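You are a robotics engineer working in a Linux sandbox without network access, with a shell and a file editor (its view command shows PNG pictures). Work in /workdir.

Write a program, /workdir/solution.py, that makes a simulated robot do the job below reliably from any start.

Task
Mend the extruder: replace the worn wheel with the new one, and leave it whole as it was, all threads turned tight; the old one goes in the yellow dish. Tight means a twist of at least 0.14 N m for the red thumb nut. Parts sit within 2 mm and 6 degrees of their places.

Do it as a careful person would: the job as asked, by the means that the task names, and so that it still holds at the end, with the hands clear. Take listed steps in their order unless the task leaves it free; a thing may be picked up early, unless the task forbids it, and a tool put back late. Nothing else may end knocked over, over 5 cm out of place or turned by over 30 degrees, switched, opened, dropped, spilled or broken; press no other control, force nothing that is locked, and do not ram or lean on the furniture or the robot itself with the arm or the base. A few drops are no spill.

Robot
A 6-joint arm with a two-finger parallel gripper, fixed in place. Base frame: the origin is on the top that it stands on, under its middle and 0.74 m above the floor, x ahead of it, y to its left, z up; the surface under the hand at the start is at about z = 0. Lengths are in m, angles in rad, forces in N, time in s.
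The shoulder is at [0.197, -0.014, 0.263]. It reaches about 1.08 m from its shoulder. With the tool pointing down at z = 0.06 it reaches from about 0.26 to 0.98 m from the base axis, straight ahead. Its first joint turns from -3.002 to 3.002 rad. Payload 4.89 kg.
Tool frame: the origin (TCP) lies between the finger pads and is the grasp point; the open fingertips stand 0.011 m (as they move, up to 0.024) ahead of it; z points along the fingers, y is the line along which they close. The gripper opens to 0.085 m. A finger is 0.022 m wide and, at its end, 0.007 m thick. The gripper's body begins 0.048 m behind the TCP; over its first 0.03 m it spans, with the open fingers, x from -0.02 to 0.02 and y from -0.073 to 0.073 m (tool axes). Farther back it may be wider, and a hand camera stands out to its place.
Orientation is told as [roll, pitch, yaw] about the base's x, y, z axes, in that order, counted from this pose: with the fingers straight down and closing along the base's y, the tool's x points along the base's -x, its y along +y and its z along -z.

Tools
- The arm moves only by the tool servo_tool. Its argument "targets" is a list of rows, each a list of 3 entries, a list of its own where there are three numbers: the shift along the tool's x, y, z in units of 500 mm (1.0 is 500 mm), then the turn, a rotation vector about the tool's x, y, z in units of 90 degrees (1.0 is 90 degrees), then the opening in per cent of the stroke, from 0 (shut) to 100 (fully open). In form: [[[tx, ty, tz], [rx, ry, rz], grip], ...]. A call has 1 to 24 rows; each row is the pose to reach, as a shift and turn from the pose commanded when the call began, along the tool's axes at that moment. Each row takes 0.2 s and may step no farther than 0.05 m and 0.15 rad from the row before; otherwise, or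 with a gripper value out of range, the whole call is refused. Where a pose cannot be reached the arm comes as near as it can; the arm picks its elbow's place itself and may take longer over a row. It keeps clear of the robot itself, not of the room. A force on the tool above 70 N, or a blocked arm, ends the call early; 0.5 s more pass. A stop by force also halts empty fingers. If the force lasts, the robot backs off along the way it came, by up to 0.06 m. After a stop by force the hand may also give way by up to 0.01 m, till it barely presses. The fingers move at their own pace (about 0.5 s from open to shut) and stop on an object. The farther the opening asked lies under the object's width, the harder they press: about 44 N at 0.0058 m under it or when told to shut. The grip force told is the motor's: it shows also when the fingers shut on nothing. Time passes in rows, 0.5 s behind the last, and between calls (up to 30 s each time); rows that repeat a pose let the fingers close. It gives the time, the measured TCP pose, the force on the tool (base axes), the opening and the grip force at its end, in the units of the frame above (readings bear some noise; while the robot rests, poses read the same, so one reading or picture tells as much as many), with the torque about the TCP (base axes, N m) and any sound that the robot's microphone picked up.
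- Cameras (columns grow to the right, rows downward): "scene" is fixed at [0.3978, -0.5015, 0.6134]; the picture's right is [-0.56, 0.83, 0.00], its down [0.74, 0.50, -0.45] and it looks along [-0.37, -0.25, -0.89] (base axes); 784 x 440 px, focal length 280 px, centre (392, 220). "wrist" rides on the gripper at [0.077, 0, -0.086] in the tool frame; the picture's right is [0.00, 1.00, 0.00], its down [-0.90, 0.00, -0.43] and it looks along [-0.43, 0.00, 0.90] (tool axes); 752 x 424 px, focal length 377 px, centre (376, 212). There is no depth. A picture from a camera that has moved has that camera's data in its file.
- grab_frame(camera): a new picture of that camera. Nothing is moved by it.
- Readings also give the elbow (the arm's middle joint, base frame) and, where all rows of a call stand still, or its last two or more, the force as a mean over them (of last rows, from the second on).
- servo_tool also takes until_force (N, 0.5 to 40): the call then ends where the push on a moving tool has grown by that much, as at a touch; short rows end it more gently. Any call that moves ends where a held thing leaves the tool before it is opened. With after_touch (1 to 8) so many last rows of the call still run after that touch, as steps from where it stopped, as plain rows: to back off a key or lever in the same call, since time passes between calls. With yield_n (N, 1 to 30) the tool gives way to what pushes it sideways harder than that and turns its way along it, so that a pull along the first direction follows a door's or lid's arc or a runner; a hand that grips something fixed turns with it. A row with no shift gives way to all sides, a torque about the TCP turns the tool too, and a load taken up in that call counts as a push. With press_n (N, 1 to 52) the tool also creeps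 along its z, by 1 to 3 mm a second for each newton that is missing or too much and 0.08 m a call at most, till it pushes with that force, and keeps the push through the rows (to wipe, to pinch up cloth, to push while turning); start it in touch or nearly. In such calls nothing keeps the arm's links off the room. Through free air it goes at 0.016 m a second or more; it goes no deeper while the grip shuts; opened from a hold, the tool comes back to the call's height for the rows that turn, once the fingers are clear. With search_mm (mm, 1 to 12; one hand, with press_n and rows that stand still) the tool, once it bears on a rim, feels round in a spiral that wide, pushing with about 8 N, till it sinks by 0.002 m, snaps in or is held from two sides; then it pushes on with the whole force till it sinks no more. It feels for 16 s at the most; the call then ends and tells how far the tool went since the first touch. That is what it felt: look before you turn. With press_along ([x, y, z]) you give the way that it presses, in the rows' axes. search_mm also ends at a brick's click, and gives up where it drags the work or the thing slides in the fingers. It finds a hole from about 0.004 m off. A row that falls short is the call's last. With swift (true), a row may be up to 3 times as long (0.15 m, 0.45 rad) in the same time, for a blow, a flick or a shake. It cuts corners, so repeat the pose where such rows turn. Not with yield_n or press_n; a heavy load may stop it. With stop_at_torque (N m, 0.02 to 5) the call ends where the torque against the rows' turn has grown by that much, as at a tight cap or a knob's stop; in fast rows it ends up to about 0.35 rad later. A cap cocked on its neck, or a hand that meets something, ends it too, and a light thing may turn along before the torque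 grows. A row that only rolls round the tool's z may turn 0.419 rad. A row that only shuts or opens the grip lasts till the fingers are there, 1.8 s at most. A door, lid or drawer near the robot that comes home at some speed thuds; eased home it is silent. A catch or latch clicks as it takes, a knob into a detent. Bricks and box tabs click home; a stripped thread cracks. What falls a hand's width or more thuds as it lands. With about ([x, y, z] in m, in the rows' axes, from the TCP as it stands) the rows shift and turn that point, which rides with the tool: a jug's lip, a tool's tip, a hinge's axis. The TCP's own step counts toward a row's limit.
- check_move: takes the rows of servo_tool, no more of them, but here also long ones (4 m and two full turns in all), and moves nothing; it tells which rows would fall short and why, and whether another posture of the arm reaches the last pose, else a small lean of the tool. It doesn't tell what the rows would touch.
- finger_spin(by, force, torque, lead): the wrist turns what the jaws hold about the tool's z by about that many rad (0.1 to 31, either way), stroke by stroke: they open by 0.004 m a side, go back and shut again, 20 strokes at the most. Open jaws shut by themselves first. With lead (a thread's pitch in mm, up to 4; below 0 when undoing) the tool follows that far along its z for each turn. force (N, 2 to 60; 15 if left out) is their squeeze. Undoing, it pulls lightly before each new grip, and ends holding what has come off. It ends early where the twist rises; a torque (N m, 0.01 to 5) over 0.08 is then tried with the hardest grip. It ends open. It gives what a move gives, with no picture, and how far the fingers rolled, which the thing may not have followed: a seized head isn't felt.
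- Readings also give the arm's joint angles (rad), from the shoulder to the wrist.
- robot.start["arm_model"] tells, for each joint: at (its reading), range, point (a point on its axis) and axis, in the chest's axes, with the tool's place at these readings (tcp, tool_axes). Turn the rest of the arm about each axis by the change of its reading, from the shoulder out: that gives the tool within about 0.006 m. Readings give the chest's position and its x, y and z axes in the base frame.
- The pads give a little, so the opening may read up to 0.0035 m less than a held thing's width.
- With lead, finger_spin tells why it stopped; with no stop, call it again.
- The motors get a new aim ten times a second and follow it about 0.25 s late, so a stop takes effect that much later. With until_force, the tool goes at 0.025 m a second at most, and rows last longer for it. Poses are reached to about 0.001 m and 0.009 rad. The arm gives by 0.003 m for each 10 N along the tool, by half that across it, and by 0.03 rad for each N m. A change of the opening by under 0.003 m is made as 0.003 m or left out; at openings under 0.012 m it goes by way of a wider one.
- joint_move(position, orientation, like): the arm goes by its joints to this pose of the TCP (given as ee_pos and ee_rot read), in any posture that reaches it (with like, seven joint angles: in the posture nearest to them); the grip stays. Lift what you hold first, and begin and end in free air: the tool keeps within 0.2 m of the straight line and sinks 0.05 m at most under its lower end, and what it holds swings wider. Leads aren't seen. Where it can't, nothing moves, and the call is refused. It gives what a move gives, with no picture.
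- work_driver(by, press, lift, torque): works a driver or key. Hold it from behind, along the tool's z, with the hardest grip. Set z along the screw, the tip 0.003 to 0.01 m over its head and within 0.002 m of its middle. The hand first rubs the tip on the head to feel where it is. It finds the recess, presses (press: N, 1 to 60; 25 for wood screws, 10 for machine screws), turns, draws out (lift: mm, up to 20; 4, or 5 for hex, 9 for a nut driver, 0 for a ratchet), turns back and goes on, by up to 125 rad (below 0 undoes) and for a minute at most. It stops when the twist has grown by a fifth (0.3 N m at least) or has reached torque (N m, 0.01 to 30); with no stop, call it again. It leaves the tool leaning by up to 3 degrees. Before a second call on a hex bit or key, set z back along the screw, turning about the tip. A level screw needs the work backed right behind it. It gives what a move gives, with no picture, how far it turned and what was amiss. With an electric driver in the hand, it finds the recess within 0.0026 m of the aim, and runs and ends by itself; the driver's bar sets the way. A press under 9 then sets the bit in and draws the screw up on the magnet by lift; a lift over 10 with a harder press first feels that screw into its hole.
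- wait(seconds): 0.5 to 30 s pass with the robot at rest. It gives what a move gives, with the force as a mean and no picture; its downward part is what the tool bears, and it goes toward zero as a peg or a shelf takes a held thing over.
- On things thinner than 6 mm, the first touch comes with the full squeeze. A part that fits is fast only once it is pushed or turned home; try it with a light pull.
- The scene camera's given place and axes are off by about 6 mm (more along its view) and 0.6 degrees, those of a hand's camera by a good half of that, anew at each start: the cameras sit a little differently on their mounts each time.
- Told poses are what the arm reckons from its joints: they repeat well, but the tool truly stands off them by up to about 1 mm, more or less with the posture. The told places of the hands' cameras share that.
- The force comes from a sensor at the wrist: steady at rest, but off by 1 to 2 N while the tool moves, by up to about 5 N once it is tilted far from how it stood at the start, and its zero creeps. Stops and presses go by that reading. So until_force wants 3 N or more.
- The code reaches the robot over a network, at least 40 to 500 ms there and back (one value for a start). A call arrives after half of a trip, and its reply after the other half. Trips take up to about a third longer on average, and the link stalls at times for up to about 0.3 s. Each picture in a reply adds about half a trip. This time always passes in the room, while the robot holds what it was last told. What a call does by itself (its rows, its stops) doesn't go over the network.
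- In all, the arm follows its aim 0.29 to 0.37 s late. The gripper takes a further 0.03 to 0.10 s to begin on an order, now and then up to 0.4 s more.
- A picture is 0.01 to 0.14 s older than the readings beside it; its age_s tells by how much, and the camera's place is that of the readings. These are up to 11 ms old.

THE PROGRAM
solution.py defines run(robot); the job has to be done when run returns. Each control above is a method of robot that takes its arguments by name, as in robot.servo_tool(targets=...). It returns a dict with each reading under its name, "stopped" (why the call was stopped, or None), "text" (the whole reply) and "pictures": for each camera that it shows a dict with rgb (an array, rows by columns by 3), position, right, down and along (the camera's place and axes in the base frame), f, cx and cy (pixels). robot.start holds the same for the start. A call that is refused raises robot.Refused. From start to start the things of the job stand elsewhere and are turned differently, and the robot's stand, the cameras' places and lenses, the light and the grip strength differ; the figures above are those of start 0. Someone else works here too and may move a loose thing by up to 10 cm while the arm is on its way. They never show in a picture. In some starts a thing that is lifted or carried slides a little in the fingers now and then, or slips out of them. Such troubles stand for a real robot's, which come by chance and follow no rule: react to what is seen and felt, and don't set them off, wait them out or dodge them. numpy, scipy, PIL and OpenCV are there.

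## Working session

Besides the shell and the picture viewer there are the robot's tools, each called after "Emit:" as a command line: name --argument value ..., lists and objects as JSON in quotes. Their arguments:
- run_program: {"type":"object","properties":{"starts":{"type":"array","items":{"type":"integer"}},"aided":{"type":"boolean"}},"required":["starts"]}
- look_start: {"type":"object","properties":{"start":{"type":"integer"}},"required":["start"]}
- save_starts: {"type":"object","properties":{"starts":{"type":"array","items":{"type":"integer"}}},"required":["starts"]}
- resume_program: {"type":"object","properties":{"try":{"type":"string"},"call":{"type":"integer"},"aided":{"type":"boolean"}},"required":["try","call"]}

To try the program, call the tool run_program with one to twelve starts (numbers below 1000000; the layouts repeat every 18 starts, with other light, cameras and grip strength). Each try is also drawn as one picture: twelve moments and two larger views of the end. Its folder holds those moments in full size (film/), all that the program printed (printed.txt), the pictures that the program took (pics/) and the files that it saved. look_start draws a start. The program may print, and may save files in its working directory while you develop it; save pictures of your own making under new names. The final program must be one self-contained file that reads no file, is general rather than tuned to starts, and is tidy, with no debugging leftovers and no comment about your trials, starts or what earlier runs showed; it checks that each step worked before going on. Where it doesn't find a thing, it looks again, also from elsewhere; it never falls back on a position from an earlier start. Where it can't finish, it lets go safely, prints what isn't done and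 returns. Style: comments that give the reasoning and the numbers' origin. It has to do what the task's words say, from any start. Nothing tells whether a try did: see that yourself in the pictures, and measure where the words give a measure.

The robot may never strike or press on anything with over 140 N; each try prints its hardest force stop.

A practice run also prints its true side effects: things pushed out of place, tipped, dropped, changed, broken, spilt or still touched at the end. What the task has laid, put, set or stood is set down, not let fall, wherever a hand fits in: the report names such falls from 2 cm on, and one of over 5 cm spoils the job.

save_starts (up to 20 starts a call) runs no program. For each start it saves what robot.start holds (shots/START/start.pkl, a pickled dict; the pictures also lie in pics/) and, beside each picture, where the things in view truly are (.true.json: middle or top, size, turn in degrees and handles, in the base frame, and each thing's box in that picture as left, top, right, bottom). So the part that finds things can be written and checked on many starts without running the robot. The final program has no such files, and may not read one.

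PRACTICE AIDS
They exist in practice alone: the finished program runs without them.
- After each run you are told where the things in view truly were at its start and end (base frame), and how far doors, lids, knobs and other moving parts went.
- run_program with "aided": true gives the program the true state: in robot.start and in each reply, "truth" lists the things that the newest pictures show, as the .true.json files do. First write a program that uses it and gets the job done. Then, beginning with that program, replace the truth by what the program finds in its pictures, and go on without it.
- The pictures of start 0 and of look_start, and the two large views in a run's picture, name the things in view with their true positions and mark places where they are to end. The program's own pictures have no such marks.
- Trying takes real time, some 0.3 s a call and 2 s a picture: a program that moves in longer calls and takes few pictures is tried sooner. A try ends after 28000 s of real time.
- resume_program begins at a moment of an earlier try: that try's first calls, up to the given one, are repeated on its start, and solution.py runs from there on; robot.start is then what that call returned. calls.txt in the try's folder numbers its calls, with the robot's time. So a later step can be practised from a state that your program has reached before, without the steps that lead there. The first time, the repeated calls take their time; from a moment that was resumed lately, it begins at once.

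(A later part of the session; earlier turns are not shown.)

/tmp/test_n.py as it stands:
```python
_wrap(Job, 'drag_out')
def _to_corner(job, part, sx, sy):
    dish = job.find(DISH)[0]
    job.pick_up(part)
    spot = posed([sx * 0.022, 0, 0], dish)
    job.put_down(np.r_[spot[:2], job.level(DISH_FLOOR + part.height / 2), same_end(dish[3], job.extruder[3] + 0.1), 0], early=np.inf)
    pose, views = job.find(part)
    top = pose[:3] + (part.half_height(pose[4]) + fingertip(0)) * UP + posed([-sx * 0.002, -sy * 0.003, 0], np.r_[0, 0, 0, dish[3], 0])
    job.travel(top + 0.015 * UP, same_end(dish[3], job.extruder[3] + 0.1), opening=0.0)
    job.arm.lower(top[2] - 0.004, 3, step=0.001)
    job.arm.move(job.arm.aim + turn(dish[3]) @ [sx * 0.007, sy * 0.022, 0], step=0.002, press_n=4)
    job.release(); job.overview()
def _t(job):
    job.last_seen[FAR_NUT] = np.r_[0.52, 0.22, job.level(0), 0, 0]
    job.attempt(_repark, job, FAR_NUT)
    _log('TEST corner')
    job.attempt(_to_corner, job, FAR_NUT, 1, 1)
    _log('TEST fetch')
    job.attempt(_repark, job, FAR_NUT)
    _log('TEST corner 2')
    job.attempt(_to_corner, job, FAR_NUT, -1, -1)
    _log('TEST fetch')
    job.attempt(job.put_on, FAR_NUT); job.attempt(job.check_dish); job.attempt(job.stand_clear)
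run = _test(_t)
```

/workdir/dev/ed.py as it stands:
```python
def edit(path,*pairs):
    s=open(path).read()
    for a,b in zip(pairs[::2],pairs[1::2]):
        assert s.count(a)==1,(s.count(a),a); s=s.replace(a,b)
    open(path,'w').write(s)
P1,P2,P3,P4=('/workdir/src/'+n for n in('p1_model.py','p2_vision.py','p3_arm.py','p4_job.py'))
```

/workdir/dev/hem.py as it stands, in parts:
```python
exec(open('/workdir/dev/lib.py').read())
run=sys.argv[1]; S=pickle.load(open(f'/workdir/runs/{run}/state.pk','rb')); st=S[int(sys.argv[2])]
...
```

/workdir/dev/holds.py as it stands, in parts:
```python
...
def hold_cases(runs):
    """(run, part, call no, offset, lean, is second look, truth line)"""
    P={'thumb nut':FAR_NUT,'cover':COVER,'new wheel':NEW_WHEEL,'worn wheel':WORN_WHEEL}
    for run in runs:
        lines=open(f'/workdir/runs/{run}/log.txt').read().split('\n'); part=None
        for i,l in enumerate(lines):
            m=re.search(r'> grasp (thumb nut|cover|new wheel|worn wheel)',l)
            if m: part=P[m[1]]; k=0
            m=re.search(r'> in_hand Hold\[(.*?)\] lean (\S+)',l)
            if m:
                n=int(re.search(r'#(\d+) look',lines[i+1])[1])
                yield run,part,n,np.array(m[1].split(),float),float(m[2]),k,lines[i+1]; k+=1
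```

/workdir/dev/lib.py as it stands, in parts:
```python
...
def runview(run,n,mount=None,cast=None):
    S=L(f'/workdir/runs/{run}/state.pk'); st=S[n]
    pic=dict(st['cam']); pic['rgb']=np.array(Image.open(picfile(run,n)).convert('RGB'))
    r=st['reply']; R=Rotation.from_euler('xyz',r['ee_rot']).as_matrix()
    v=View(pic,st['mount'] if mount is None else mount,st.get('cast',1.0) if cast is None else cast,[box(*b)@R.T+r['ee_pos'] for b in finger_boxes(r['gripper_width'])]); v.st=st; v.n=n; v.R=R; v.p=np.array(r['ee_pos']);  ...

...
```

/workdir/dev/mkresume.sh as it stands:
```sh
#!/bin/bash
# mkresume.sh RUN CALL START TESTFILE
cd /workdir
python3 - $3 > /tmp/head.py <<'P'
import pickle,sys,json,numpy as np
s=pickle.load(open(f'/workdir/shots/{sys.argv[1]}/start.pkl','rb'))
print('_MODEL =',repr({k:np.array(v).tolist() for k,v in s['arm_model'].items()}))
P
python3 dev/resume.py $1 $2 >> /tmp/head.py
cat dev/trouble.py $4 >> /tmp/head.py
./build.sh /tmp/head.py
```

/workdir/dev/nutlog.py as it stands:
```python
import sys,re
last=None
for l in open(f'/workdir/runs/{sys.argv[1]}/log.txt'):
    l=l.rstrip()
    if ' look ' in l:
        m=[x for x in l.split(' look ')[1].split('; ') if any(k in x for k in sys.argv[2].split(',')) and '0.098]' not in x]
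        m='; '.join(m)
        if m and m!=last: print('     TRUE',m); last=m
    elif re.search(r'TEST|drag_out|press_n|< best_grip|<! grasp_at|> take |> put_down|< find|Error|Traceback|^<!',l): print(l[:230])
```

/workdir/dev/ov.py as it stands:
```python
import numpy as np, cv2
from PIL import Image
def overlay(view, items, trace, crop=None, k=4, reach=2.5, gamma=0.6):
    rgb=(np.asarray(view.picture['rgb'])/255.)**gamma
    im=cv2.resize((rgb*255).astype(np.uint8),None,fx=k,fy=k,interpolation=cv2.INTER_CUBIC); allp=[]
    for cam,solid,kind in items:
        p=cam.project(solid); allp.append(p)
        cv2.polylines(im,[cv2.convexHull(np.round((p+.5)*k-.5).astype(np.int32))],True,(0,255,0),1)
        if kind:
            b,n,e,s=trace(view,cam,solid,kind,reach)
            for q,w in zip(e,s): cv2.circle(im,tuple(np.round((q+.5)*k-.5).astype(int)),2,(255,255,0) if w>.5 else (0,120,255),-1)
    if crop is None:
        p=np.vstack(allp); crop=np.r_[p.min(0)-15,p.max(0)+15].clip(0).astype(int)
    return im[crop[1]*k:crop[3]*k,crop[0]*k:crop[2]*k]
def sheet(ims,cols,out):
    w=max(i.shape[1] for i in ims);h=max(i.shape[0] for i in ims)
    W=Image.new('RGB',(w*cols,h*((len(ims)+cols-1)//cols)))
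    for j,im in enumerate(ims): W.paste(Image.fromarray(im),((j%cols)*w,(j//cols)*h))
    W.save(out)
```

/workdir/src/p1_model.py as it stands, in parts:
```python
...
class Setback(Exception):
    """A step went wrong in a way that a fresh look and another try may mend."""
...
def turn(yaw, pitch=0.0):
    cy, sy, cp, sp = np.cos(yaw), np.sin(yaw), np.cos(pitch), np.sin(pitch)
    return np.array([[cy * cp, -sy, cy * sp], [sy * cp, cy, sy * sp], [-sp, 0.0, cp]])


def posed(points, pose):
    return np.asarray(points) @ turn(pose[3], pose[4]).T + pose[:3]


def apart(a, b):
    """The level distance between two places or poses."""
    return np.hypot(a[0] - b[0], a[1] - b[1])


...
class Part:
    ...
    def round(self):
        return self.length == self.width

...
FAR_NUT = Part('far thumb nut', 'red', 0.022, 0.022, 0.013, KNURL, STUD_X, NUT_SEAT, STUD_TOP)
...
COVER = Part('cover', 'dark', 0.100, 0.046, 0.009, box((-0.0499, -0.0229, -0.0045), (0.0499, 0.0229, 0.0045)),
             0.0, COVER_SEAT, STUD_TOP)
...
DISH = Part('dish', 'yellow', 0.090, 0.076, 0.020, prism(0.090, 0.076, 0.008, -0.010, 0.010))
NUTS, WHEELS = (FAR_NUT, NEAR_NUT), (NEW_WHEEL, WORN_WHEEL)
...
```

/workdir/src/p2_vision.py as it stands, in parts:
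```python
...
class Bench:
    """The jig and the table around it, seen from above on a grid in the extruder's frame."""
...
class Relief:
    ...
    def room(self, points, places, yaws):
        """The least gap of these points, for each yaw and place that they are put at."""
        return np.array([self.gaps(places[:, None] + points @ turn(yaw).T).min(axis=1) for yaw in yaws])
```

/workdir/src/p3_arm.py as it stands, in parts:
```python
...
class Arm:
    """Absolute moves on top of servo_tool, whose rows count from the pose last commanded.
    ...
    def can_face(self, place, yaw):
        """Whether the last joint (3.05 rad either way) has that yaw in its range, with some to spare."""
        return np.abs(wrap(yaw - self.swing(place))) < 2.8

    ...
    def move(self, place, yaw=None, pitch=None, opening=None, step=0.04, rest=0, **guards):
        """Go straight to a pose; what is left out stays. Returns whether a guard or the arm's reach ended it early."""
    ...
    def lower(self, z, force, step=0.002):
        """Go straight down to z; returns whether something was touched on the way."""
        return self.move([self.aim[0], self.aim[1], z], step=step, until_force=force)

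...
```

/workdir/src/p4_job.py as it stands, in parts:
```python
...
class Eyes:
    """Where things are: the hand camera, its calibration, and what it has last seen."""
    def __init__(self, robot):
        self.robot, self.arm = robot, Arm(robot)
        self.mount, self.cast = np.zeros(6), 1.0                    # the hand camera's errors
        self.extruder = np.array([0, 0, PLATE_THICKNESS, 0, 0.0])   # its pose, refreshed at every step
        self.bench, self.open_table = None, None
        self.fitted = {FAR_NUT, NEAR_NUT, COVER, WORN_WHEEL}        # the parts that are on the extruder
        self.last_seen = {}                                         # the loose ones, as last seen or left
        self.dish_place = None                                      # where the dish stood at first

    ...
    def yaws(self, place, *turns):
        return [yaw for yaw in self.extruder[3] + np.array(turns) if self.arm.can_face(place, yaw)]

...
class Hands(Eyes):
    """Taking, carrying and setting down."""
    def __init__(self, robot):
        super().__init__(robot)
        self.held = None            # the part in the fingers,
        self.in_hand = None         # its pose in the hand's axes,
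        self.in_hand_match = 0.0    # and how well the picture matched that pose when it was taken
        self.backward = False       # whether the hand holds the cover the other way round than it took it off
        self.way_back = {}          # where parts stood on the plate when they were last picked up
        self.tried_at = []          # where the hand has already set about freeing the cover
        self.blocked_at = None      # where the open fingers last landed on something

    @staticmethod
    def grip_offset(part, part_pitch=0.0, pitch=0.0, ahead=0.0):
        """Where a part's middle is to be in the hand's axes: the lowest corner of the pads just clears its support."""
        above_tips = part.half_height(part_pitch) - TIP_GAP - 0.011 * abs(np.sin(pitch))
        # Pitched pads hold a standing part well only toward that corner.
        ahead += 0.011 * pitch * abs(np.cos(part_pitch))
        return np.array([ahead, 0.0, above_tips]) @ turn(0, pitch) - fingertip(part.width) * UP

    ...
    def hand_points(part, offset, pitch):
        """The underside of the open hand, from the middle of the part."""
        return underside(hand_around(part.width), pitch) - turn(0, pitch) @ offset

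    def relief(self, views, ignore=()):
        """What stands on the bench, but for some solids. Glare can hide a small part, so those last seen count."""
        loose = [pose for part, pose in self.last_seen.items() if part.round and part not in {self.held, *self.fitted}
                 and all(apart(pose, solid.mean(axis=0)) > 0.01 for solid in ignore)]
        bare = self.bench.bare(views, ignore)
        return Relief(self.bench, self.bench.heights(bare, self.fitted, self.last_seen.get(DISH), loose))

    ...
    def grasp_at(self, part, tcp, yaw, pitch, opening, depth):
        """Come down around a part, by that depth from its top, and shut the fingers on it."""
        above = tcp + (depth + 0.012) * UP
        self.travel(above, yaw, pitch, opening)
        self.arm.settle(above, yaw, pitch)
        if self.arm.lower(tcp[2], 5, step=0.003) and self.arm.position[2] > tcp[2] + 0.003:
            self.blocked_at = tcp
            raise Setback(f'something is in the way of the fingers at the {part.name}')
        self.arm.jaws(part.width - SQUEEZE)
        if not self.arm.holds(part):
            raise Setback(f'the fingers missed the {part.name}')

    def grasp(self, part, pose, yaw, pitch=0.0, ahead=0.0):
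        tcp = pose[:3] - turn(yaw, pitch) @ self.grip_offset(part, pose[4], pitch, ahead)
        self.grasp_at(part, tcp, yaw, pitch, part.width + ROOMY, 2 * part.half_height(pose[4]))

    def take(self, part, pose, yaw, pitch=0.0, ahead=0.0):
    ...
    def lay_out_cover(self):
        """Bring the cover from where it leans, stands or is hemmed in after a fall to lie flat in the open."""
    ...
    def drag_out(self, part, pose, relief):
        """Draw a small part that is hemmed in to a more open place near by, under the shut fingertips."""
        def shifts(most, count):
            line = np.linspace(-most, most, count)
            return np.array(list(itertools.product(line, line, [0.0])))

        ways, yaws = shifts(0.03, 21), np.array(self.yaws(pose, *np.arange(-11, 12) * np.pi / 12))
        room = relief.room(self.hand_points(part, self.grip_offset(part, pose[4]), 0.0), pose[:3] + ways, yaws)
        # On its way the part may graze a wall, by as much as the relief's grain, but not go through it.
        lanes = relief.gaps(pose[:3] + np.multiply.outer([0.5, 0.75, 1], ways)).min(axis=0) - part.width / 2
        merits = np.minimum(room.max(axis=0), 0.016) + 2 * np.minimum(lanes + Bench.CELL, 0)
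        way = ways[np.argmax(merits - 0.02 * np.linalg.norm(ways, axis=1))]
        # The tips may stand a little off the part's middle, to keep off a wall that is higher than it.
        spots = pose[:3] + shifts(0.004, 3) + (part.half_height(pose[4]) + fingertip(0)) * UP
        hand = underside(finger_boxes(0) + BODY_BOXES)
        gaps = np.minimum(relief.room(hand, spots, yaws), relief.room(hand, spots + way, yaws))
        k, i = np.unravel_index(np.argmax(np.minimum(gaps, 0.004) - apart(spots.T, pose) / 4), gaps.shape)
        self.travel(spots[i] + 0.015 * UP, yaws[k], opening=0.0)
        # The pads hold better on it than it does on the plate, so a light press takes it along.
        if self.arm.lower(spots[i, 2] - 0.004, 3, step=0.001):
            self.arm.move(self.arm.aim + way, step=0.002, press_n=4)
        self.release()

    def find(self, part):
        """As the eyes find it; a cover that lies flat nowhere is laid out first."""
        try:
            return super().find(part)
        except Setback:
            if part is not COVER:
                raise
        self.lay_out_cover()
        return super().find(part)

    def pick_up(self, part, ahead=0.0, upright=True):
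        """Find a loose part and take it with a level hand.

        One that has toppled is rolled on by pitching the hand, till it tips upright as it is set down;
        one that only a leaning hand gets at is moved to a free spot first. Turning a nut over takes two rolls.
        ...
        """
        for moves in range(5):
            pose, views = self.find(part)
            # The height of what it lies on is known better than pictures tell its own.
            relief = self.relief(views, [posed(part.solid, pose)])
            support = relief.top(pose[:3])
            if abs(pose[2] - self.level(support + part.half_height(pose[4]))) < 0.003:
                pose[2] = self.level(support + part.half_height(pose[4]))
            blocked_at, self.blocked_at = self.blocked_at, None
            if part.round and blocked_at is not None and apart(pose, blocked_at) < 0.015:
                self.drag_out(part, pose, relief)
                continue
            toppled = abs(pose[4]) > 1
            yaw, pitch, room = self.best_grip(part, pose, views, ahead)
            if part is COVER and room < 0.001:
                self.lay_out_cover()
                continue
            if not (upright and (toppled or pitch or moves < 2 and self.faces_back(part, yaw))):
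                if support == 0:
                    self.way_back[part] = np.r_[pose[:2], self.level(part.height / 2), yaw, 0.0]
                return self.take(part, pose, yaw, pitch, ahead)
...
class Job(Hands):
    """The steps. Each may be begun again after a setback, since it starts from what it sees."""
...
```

View /workdir/dev/t69.png

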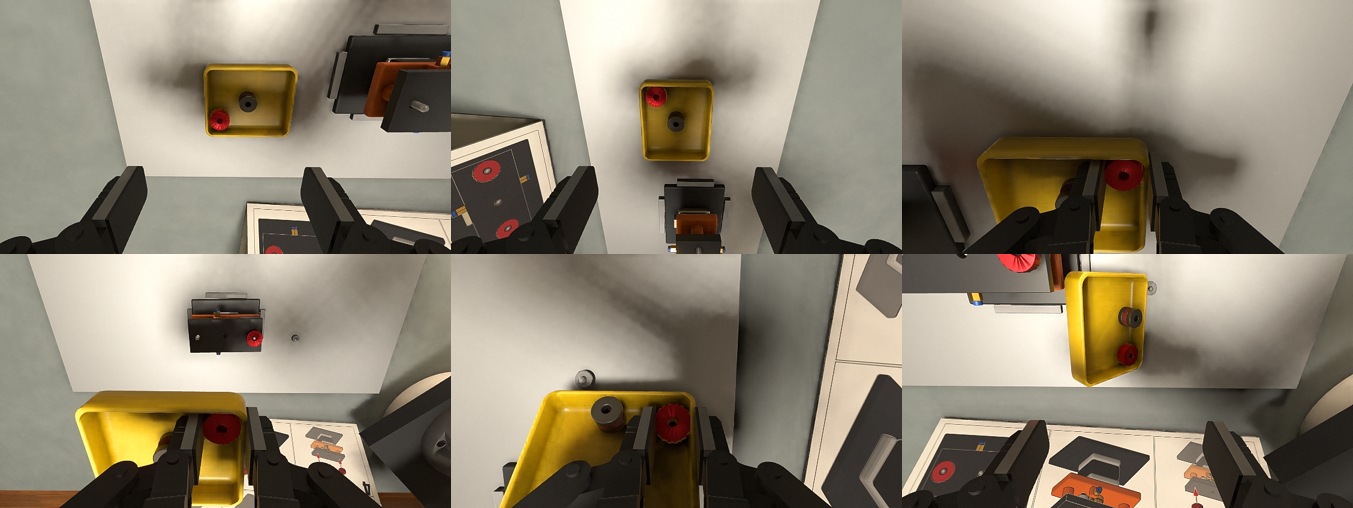

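```bash
cd /workdir && python3 - <<'E'
import re,glob,collections,numpy as np
W=collections.defaultdict(list); neg=[]; tot=0
for f in sorted(glob.glob('runs/0[345]*/log.txt')+glob.glob('runs/060*/log.txt')):
    L=open(f).read().split('\n'); 
    for i,l in enumerate(L):
        m=re.search(r'> take (far thumb nut|near thumb nut|new wheel|worn wheel) \[[^]]* (\S+)\]',l)
        if m:
            for j in range(i+1,min(i+14,len(L))):
                if '<!' in L[j]: break
                if ' look' in L[j]:
                    w=float(re.search(r' w (0\.\d+)',L[j-1]).group(1)); W[m.group(1).split()[-1]+(' lying' if abs(np.sin(float(m.group(2))))>.5 else '')].append(w); break
        m=re.search(r'< best_grip \((\S+), (\S+), (\S+)\)',l)
        if m and '/06' not in f and '/059' not in f:
            tot+=1
            if float(m.group(3))<0: neg.append((f[5:-8],m.group(3),[x for x in L[:i] if '> best_grip' in x][-1].split()[2]))
for k,v in W.items(): print(k,len(v),np.round(np.percentile(v,[0,5,50,95,100])*1000,1))
print(tot,len(neg),neg)
E
grep -n "holds(" src/*.py
```

```text
src/p3_arm.py:46:    def holds(self, part):
src/p4_job.py:368:        if not self.arm.holds(part):
src/p4_job.py:417:        if not self.arm.holds(self.held):
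src/p4_job.py:474:        if self.held and self.arm.holds(self.held):Traceback (most recent call last):
  File "<stdin>", line 11, in <module>
AttributeError: 'NoneType' object has no attribute 'group'
```

```bash
cd /workdir && python3 - <<'E'
import re,glob,collections,numpy as np
W=collections.defaultdict(list); neg=[]; tot=0
for f in sorted(glob.glob('runs/0[345]*/log.txt')+glob.glob('runs/060*/log.txt')):
    L=open(f).read().split('\n'); 
    for i,l in enumerate(L):
        m=re.search(r'> take (far thumb nut|near thumb nut|new wheel|worn wheel) \[[^]]* (\S+)\]',l)
        if m:
            w=None
            for j in range(i+1,min(i+16,len(L))):
                if '<!' in L[j]: break
                k=re.search(r' w (0\.\d+)',L[j]); w=float(k.group(1)) if k else w
                if ' look' in L[j]:
                    if w: W[m.group(1).split()[-1]+(' lying' if abs(np.sin(float(m.group(2))))>.5 else '')].append(w)
                    break
        m=re.search(r'< best_grip \((\S+), (\S+), (\S+)\)',l)
        if m and '/06' not in f and '/059' not in f:
            tot+=1
            if float(m.group(3))<0: neg.append((f[5:-8],m.group(3),[x for x in L[:i] if '> best_grip' in x][-1].split()[2]))
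for k,v in W.items(): print(k,len(v),np.round(np.percentile(v,[0,5,50,95,100])*1000,1))
print(tot,len(neg),neg)
E
```

```text
wheel 96 [16.3 16.7 17.9 18.1 18.2]
nut 88 [20.3 20.4 21.8 22.1 22.1]
nut lying 2 [20.5 20.5 20.5 20.5 20.5]
wheel lying 4 [16.3 16.3 16.5 16.7 16.7]
287 19 [('032_start9', '-0.0200', 'cover'), ('032_start9', '-0.0200', 'cover'), ('033_start9', '-0.0200', 'cover'), ('033_start9', '-0.0200', 'cover'), ('033_start9', '-0.0180', 'cover'), ('035_start9', '-0.0200', 'cover'), ('035_start9', '-0.0140', 'cover'), ('035_start9', '-0.0160', 'cover'), ('035_start9', '-0.0160', 'cover'), ('035_start9', '-0.0160', 'cover'), ('035_start9', '-0.0020', 'cover'), ('035_start9', '-0.0220', 'cover'), ('036_start55', '-0.0200', 'cover'), ('036_start55', '-0.0240', 'cover'), ('036_start55', '-0.0220', 'cover'), ('036_start55', '-0.0080', 'cover'), ('036_start55', '-0.0020', 'cover'), ('042_start55', '-0.0020', 'cover'), ('048_start64', '-0.0190', 'cover')]
```

```bash
cd /workdir && python3 - <<'E'
import sys,re,glob; sys.path.insert(0,'dev')
ws=[]
for f in glob.glob('runs/05[08]*/log.txt'):
    L=open(f).read().split('\n')
    for i,l in enumerate(L):
        if re.search(r'> grasp_at \w+ thumb nut \[\S+ \S+ 0\.1[12]',l):
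            seg=[]
            for x in L[i+1:]:
                if not re.match(r'\s*#\d+ servo',x) or len(x)-len(x.lstrip())<=len(l)-len(l.lstrip()): break
                seg.append(x)
            ws.append(float(re.search(r' w (0\.\d+)',seg[-1]).group(1)))
print('nuts on studs',len(ws),min(ws),max(ws))
from ed import *
edit(P4,
"""            raise Setback(f'the fingers missed the {part.name}')
""",
"""            raise Setback(f'the fingers missed the {part.name}')
        # Alone, a nut or a wheel reads no wider than it is; the dish's wall would add 3 mm.
        if part.round and self.arm.opening > part.width + 0.0008:
            self.blocked_at = tcp
            raise Setback(f'the fingers caught something else along with the {part.name}')
""",
"""        self.blocked_at = None      # where the open fingers last landed on something
""",
"""        self.blocked_at = None      # where something last got in the way of a grasp
""",
"""            blocked_at, self.blocked_at = self.blocked_at, None
            if part.round and blocked_at is not None and apart(pose, blocked_at) < 0.015:
                self.drag_out(part, pose, relief)
                continue
""","",
"""                self.lay_out_cover()
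                continue
""",
"""                self.lay_out_cover()
                continue
            blocked, self.blocked_at = self.blocked_at is not None and apart(pose, self.blocked_at) < 0.015, None
            if part.round and (blocked or room < 0 and moves < 2):
                self.drag_out(part, pose, relief)
                continue
""",
"""        # The pads hold better on it than it does on the plate, so a light press takes it along.
        if self.arm.lower(spots[i, 2] - 0.004, 3, step=0.001):
""",
"""        # The pads hold better on it than it does on the plate, so a light press, once built up, takes it along.
        if self.arm.lower(spots[i, 2] - 0.004, 3, step=0.001):
            self.arm.move(self.arm.aim, rest=4, press_n=4)
""")
s=open('/tmp/test_n.py').read()
s=s.replace("def _t(job):\n","""_lk = Eyes.look
def _lk2(self):
    if _N[0] > 420: raise SystemError('call limit')
    return _lk(self)
Eyes.look = _lk2
def _t(job):
""")
open('/tmp/test_n.py','w').write(s)
E
dev/mkresume.sh 058_start235 213 19 /tmp/test_n.py
```

```text
nuts on studs 52 0.0203 0.0221
1760 solution.py
```

Emit:
resume_program --try "055_start235" --call 246 --aided true

```text
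start 235: the program ran to its end; ended at 1998 s after 424 calls; force stops 0; side effects: none; picture: runs/062_start235/film.png
truly, at the start (base frame, m): new wheel middle [0.322, 0.127, 0.017], turned 165.0 degrees; extruder cover middle [0.453, 0.17, 0.087], turned 45.0 degrees; red thumb nut middle [0.426, 0.143, 0.098], turned 45.0 degrees; red thumb nut middle [0.479, 0.197, 0.098], turned 45.0 degrees; feed scrap top [0.541, 0.294, 0.013], turned 45.0 degrees; extruder middle [0.453, 0.17, 0.056], turned 45.0 degrees; repair jig plate middle [0.442, 0.18, 0.01], turned 45.0 degrees
truly, at the end (base frame, m): extruder cover middle [0.453, 0.171, 0.088], turned 46.0 degrees; red thumb nut middle [0.426, 0.143, 0.098], turned 47.0 degrees; red thumb nut middle [0.517, 0.429, 0.02], turned -62.0 degrees; worn wheel middle [0.534, 0.421, 0.021], turned 44.0 degrees; feed scrap top [0.516, 0.394, 0.013], turned 47.0 degrees; yellow dish middle [0.516, 0.394, 0.02], turned 47.0 degrees; extruder middle [0.453, 0.171, 0.056], turned 46.0 degrees; repair jig plate middle [0.442, 0.18, 0.01], turned 45.0 degrees; extruder leaflet middle [0.202, 0.334, 0.133], turned 41.0 degrees
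Setback: something is in the way of the fingers at the far thumb nut.
Setback: the far thumb nut is upside down.
Setback: something is in the way of the fingers at the far thumb nut.
Setback: something is in the way of the fingers at the far thumb nut.
Setback: something is in the way of the fingers at the far thumb nut.
lution.py", line 1658, in w
    try: r = fn(self, *a, **k)
             ~~^^^^^^^^^^^^^^^
  File "solution.py", line 1422, in find
    return super().find(part)
           ~~~~~~~~~~~~^^^^^^
  File "solution.py", line 1024, in find
    views = self.look_closely(place)
  File "solution.py", line 1008, in look_closely
    return [self.look_from(place, CLOSE, yaw) for yaw in (yaws[0], second)]
            ~~~~~~~~~~~~~~^^^^^^^^^^^^^^^^^^^
  File "solution.py", line 818, in look_from
    return self.look()
           ~~~~~~~~~^^
  File "solution.py", line 1746, in _lk2
    if _N[0] > 420: raise SystemError('call limit')
                    ^^^^^^^^^^^^^^^^^^^^^^^^^^^^^^^
SystemError: call limit
```

```bash
cd /workdir; R=$(ls runs | grep _start235 | tail -1); echo $R; python3 dev/nutlog.py $R nut | grep -v "< find\|> take\|^<! pick\|0\.289\]\|0\.0[45][0-9]\] y\|press_n" | sed 's/<<run_path.*//; s/something is in the way of the fingers at the far thumb nut/BLOCKED/; s/far thumb nut //' | cut -c1-90 | uniq | head -70
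```

```text
062_start235
     TRUE umb nut [0.548, 0.232, 0.016] y160.0 t180
 < best_grip (1.5738, 0.0000, -0.0060)
 > drag_out [0.5493 0.2314 0.0165 0.7884 0.0000] 
     TRUE umb nut [0.549, 0.231, 0.016] y159.0 t180
 < best_grip (1.5738, 0.0000, -0.0060)
 > drag_out [0.5498 0.2309 0.0165 0.7884 0.0000] 
     TRUE umb nut [0.55, 0.231, 0.016] y158.0 t180
 < best_grip (1.5738, 0.0000, -0.0040)
   <! grasp_at Setback('BLOCKED')
 < best_grip (1.5738, 0.0000, -0.0060)
 > drag_out [0.5510 0.2307 0.0165 0.7884 0.0000] 
     TRUE umb nut [0.549, 0.233, 0.016] y149.0 t180
 < best_grip (1.8356, 0.4000, -0.0020)
 > drag_out [0.5506 0.2330 0.0165 0.7884 0.0000] 
     TRUE umb nut [0.55, 0.233, 0.016] y148.0 t180
 < best_grip (1.8356, 0.4000, -0.0020)
     TRUE umb nut [0.55, 0.232, 0.016] y143.0 t180
 > put_down [0.4461 0.2899 0.0165 0.7884 0.0000] 0.4000
     TRUE umb nut [0.446, 0.29, 0.016] y82.0 t180
 < best_grip (0.7884, 0.0000, 0.0140)
> put_down [0.4474 0.2903 0.0165 0.7884 0.0000]
     TRUE umb nut [0.446, 0.289, 0.016] y81.0 t180
 < best_grip (0.7884, 0.0000, 0.0120)
 < best_grip (-2.0914, -0.4500, 0.0085)
     TRUE umb nut [0.446, 0.289, 0.016] y82.0 t180
 > put_down [0.5736 0.1913 0.0165 0.7884 0.0000] 0.8500
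     TRUE umb nut [0.575, 0.193, 0.019] y-46.0 t90
 < best_grip (0.7549, 0.0000, 0.0165)
 > put_down [0.4461 0.2899 0.0165 0.7884 0.0000] 0.8500
     TRUE umb nut [0.448, 0.293, 0.016] y23.0 t0
 < best_grip (2.6210, 0.0000, 0.0160)
     TRUE umb nut [0.449, 0.294, 0.016] y23.0 t1
     TRUE umb nut [0.453, 0.17, 0.29] y8.0 t1
> put_down [0.3192 0.1622 0.0165 0.7884 0.0000]
TEST corner
     TRUE umb nut [0.318, 0.162, 0.016] y-81.0 t0
 < best_grip (0.7884, 0.0000, 0.0260)
> put_down [0.5611 0.3133 0.0200 0.8194 0.0000]
     TRUE umb nut [0.561, 0.314, 0.02] y-79.0 t0
     TRUE umb nut [0.549, 0.333, 0.02] y-79.0 t0
TEST fetch
 < best_grip (0.7884, 0.0000, -0.0040)
 > drag_out [0.5508 0.3327 0.0200 0.7884 0.0000] 
     TRUE umb nut [0.579, 0.364, 0.02] y-82.0 t0
 < best_grip (1.5738, 0.0000, -0.0161)
 > drag_out [0.5803 0.3640 0.0212 0.7884 0.0000] 
     TRUE umb nut [0.578, 0.364, 0.02] y-82.0 t0
 < best_grip (1.5738, 0.0000, -0.0160)
   <! grasp_at Setback('BLOCKED')
 < best_grip (1.5738, 0.0000, -0.0152)
 > drag_out [0.5797 0.3638 0.0211 0.7884 0.0000] 
     TRUE umb nut [0.58, 0.37, 0.02] y-75.0 t0
 < best_grip (1.5738, 0.0000, -0.0184)
 > drag_out [0.5808 0.3701 0.0207 0.7884 0.0000] 
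     TRUE umb nut [0.582, 0.37, 0.02] y-68.0 t0
 < best_grip (1.5738, 0.0000, -0.0181)
   <! grasp_at Setback('BLOCKED')
 < best_grip (1.5738, 0.0000, -0.0201)
 > drag_out [0.5834 0.3704 0.0218 0.7884 0.0000] 
     TRUE umb nut [0.579, 0.368, 0.02] y-69.0 t0
 < best_grip (1.8356, 0.0000, -0.0180)
 > drag_out [0.5808 0.3680 0.0205 0.7884 0.0000] 
     TRUE umb nut [0.551, 0.396, 0.02] y-67.0 t0
 < best_grip (1.5738, 0.0000, -0.0221)
   <! grasp_at Setback('BLOCKED')
 < best_grip (1.5738, 0.0000, -0.0240)
 > drag_out [0.5522 0.3961 0.0219 0.7884 0.0000] 
     TRUE umb nut [0.548, 0.398, 0.02] y-64.0 t0
 < best_grip (1.8356, 0.0000, -0.0220)
 > drag_out [0.5496 0.3986 0.0208 0.7884 0.0000] 
```

```bash
cd /workdir && cat > dev/hem2.py <<'E'
exec(open('/workdir/dev/lib.py').read())
import re
run='062_start235'; T=open(f'/workdir/runs/{run}/log.txt').read()
arm=Arm.__new__(Arm); arm.axis=np.array([0.0602,0,0]); arm.offset=0.137
for seg in (T, T[T.index('TEST fetch'):]):
    m=re.search(r'> best_grip far thumb nut \[([^]]*)\] \(V(\d+), V(\d+)\)',seg); pose=np.array(m.group(1).split(),float)
    vs=[runview(run,int(n)) for n in m.groups()[1:]]; st=vs[0].st; ex=st['extruder']
    j=Job.__new__(Job); j.extruder=ex; j.bench=Bench(ex,st['facing']); P={p.name:p for p in NUTS+WHEELS+(COVER,DISH)}
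    j.fitted={P[n] for n in st['fitted']}; j.last_seen={P[k]:v for k,v in st['last_seen'].items()}; j.last_seen[FAR_NUT]=pose; j.held=None
    r=j.relief(vs,[posed(FAR_NUT.solid,pose)]); yaws=ex[3]+np.arange(-11,12)*np.pi/12; yaws=yaws[arm.can_face(pose,yaws)]
    print(pose, 'dish-local',np.round((pose-j.last_seen[DISH])[:3]@turn(j.last_seen[DISH][3]),4))
    for p in (0,.2,.4,-.27):
        print(p,[ '%.4f@%.2f'%(g.max(),yaws[g.argmax()]) for a in (0,-.004,-.006,-.008,.006) for g in [r.room(Hands.hand_points(FAR_NUT,Hands.grip_offset(FAR_NUT,pose[4],p,a),p),pose[None,:3],yaws)[:,0]]])
d=j.last_seen[DISH]
for name,cands in (('level',[(0,0)]),('shifted',[(0,0),(0,.006),(0,-.006),(.2,0),(.2,-.006)])):
    print(name)
    for y in np.arange(-.021,.0211,.006):
        pl=posed([[x,y,0] for x in np.arange(0.012,.031,.003)],np.r_[d[:2],pose[2],d[3],0])
        print('%6.3f'%y,np.round(1000*np.max([r.room(Hands.hand_points(FAR_NUT,Hands.grip_offset(FAR_NUT,0,p,a),p),pl,yaws).max(axis=0) for p,a in cands],axis=0)).astype(int))
E
python3 dev/hem2.py
```

```text
[0.5493 0.2314 0.0165 0.7884 0.    ] dish-local [-0.0388 -0.0495 -0.0035]
0 ['-0.0060@-1.57', '-0.0060@-1.83', '-0.0040@-0.52', '-0.0020@-0.52', '-0.0040@2.62']
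0.2 ['-0.0040@-2.09', '-0.0040@-2.09', '-0.0040@-2.09', '-0.0020@-0.78', '-0.0020@1.57']
0.4 ['-0.0040@-0.78', '-0.0040@-0.78', '-0.0020@-0.78', '0.0020@-0.78', '-0.0028@1.57']
-0.27 ['-0.0040@-1.57', '-0.0028@-1.57', '-0.0020@-1.57', '0.0020@-1.57', '-0.0020@2.36']
[0.5508 0.3327 0.02   0.7884 0.    ] dish-local [0.0291 0.0208 0.    ]
0 ['-0.0040@-2.09', '-0.0028@-0.78', '-0.0028@2.62', '-0.0020@0.00', '-0.0028@-0.52']
0.2 ['-0.0040@-2.09', '-0.0028@2.62', '-0.0028@-0.78', '-0.0040@-2.09', '-0.0028@3.14']
0.4 ['-0.0040@-2.09', '-0.0028@2.62', '-0.0020@2.62', '-0.0040@-2.09', '-0.0028@-0.78']
-0.27 ['-0.0028@2.36', '-0.0028@-0.78', '-0.0040@-2.09', '-0.0028@0.00', '-0.0028@3.14']
level
-0.021 [-2 -2 -2 -2 -2 -2 -2]
-0.015 [-2 -2 -2 -2 -2 -2 -3]
-0.009 [-2 -2  2  2  2  2 -2]
-0.003 [-2 -2 -2 -2 -2 -2 -2]
 0.003 [-2 -2 -2 -2 -2 -2 -2]
 0.009 [-4 -2 -2 -2 -2 -2 -2]
 0.015 [-4 -4 -2 -4 -4 -4 -4]
 0.021 [-2 -2 -4 -3 -3 -2 -4]
shifted
-0.021 [-2 -2 -2 -2 -2 -2 -2]
-0.015 [-2 -2 -2 -2 -2 -2 -2]
-0.009 [ 2 -2  2  2  2  2  2]
-0.003 [-2 -2 -2 -2 -2 -2 -2]
 0.003 [-2 -2 -2 -2 -2 -2 -2]
 0.009 [-2 -2 -2 -2 -2 -2 -2]
 0.015 [-2 -2 -2 -3 -2 -2 -2]
 0.021 [-2 -2 -2 -2 -2 -2 -2]
```

```bash
cd /workdir && ls && ls src old dev && wc -l src/*.py old/solution_final_v7.py && diff -r old/src_v7 src
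```

```text
__pycache__
build.sh
dev
old
pics
runs
shots
solution.py
src
start0
dev:
base.py
cases.txt
col.py
colstat.pk
colstat.py
colstat2.py
ctx.sh
e1.py
e2.py
e3.py
e4.py
e5.py
e6.py
e7.py
e8.py
e9.py
ed.py
f1.py
f10.py
f11.py
f12.py
f13.py
f6.py
f7.py
f8.py
f9.py
hem.py
hem2.py
holds.py
lay.py
lean50.png
lg.sh
lib.py
lt.sh
matchstat.py
mkresume.sh
mont.py
nutlog.py
ov.py
rails.png
resume.py
rl.sh
s57.png
sl2.py
sl_test.py
slant.py
slc.pk
sp_test.py
t.png
t1.py
t10.py
t2.py
t3.py
t4.py
t5.py
t6.py
t64.png
t65.png
t66.png
t67.png
t68.png
t69.png
t7.py
t8.py
t9.py
tail.py
trouble.py
wstat.py

old:
solution_final_v6.py
solution_final_v7.py
src_v1
src_v2
src_v3
src_v4
src_v5
src_v5b
src_v6
src_v6b
src_v7

src:
p1_model.py
p2_vision.py
p3_arm.py
p4_job.py
   180 src/p1_model.py
   421 src/p2_vision.py
   159 src/p3_arm.py
   860 src/p4_job.py
  1580 old/solution_final_v7.py
  3200 total
diff -r old/src_v7/p3_arm.py src/p3_arm.py
125c125
<     def sweep(self, place, yaw):
---
>     def sweep(self, place, yaw, tries=6):
128d127
<         self.rise(z)
130a130
>         stops = [(np.r_[self.aim[:2], z], self.yaw)] * int(z > self.aim[2] + 0.002)
133,136c133,141
<             self.move([self.axis[0] + radius * np.cos(angle), self.axis[1] + radius * np.sin(angle), z], angle, 0.0)
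<         if z > place[2] + 0.01:
<             self.move([place[0], place[1], z], yaw, 0.0)
<         self.move(place, yaw, 0.0, rest=1)
---
>             stops.append((np.r_[(self.axis + radius * turn(angle)[:, 0])[:2], z], angle))
>         stops += [(np.r_[place[:2], z], yaw)] * int(z > place[2] + 0.01) + [(place, yaw)]
>         for stop, heading in stops:
>             self.move(stop, heading, 0.0, rest=1)
>             if tries and "meet the robot's body" in self.reply['text']:
>                 # Far to the side the upper arm lies along the mast on the robot's base; a swing forward frees it.
>                 angle = -0.1 * np.sign(self.bearing(self.aim))
>                 self.move(self.axis + turn(angle) @ (self.aim - self.axis), self.yaw + angle)
>                 return self.sweep(place, yaw, tries - 1)
diff -r old/src_v7/p4_job.py src/p4_job.py
285a286
>         self.blocked_at = None      # where something last got in the way of a grasp
363a365
>             self.blocked_at = tcp
367a370,373
>         # Alone, a nut or a wheel reads no wider than it is; the dish's wall would add 3 mm.
>         if part.round and self.arm.opening > part.width + 0.0008:
>             self.blocked_at = tcp
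>             raise Setback(f'the fingers caught something else along with the {part.name}')
628a635,658
>     def drag_out(self, part, pose, relief):
>         """Draw a small part that is hemmed in to a more open place near by, under the shut fingertips."""
>         def shifts(most, count):
>             line = np.linspace(-most, most, count)
>             return np.array(list(itertools.product(line, line, [0.0])))
> 
>         ways, yaws = shifts(0.03, 21), np.array(self.yaws(pose, *np.arange(-11, 12) * np.pi / 12))
>         room = relief.room(self.hand_points(part, self.grip_offset(part, pose[4]), 0.0), pose[:3] + ways, yaws)
>         # On its way the part may graze a wall, by as much as the relief's grain, but not go through it.
>         lanes = relief.gaps(pose[:3] + np.multiply.outer([0.5, 0.75, 1], ways)).min(axis=0) - part.width / 2
>         merits = np.minimum(room.max(axis=0), 0.016) + 2 * np.minimum(lanes + Bench.CELL, 0)
>         way = ways[np.argmax(merits - 0.02 * np.linalg.norm(ways, axis=1))]
>         # The tips may stand a little off the part's middle, to keep off a wall that is higher than it.
>         spots = pose[:3] + shifts(0.004, 3) + (part.half_height(pose[4]) + fingertip(0)) * UP
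>         hand = underside(finger_boxes(0) + BODY_BOXES)
>         gaps = np.minimum(relief.room(hand, spots, yaws), relief.room(hand, spots + way, yaws))
>         k, i = np.unravel_index(np.argmax(np.minimum(gaps, 0.004) - apart(spots.T, pose) / 4), gaps.shape)
>         self.travel(spots[i] + 0.015 * UP, yaws[k], opening=0.0)
>         # The pads hold better on it than it does on the plate, so a light press, once built up, takes it along.
>         if self.arm.lower(spots[i, 2] - 0.004, 3, step=0.001):
>             self.arm.move(self.arm.aim, rest=4, press_n=4)
>             self.arm.move(self.arm.aim + way, step=0.002, press_n=4)
>         self.release()
> 
649c679,680
<             support = self.relief(views, [posed(part.solid, pose)]).top(pose[:3])
---
>             relief = self.relief(views, [posed(part.solid, pose)])
>             support = relief.top(pose[:3])
655a687,690
>                 continue
>             blocked, self.blocked_at = self.blocked_at is not None and apart(pose, self.blocked_at) < 0.015, None
>             if part.round and (blocked or room < 0 and moves < 2):
>                 self.drag_out(part, pose, relief)
```

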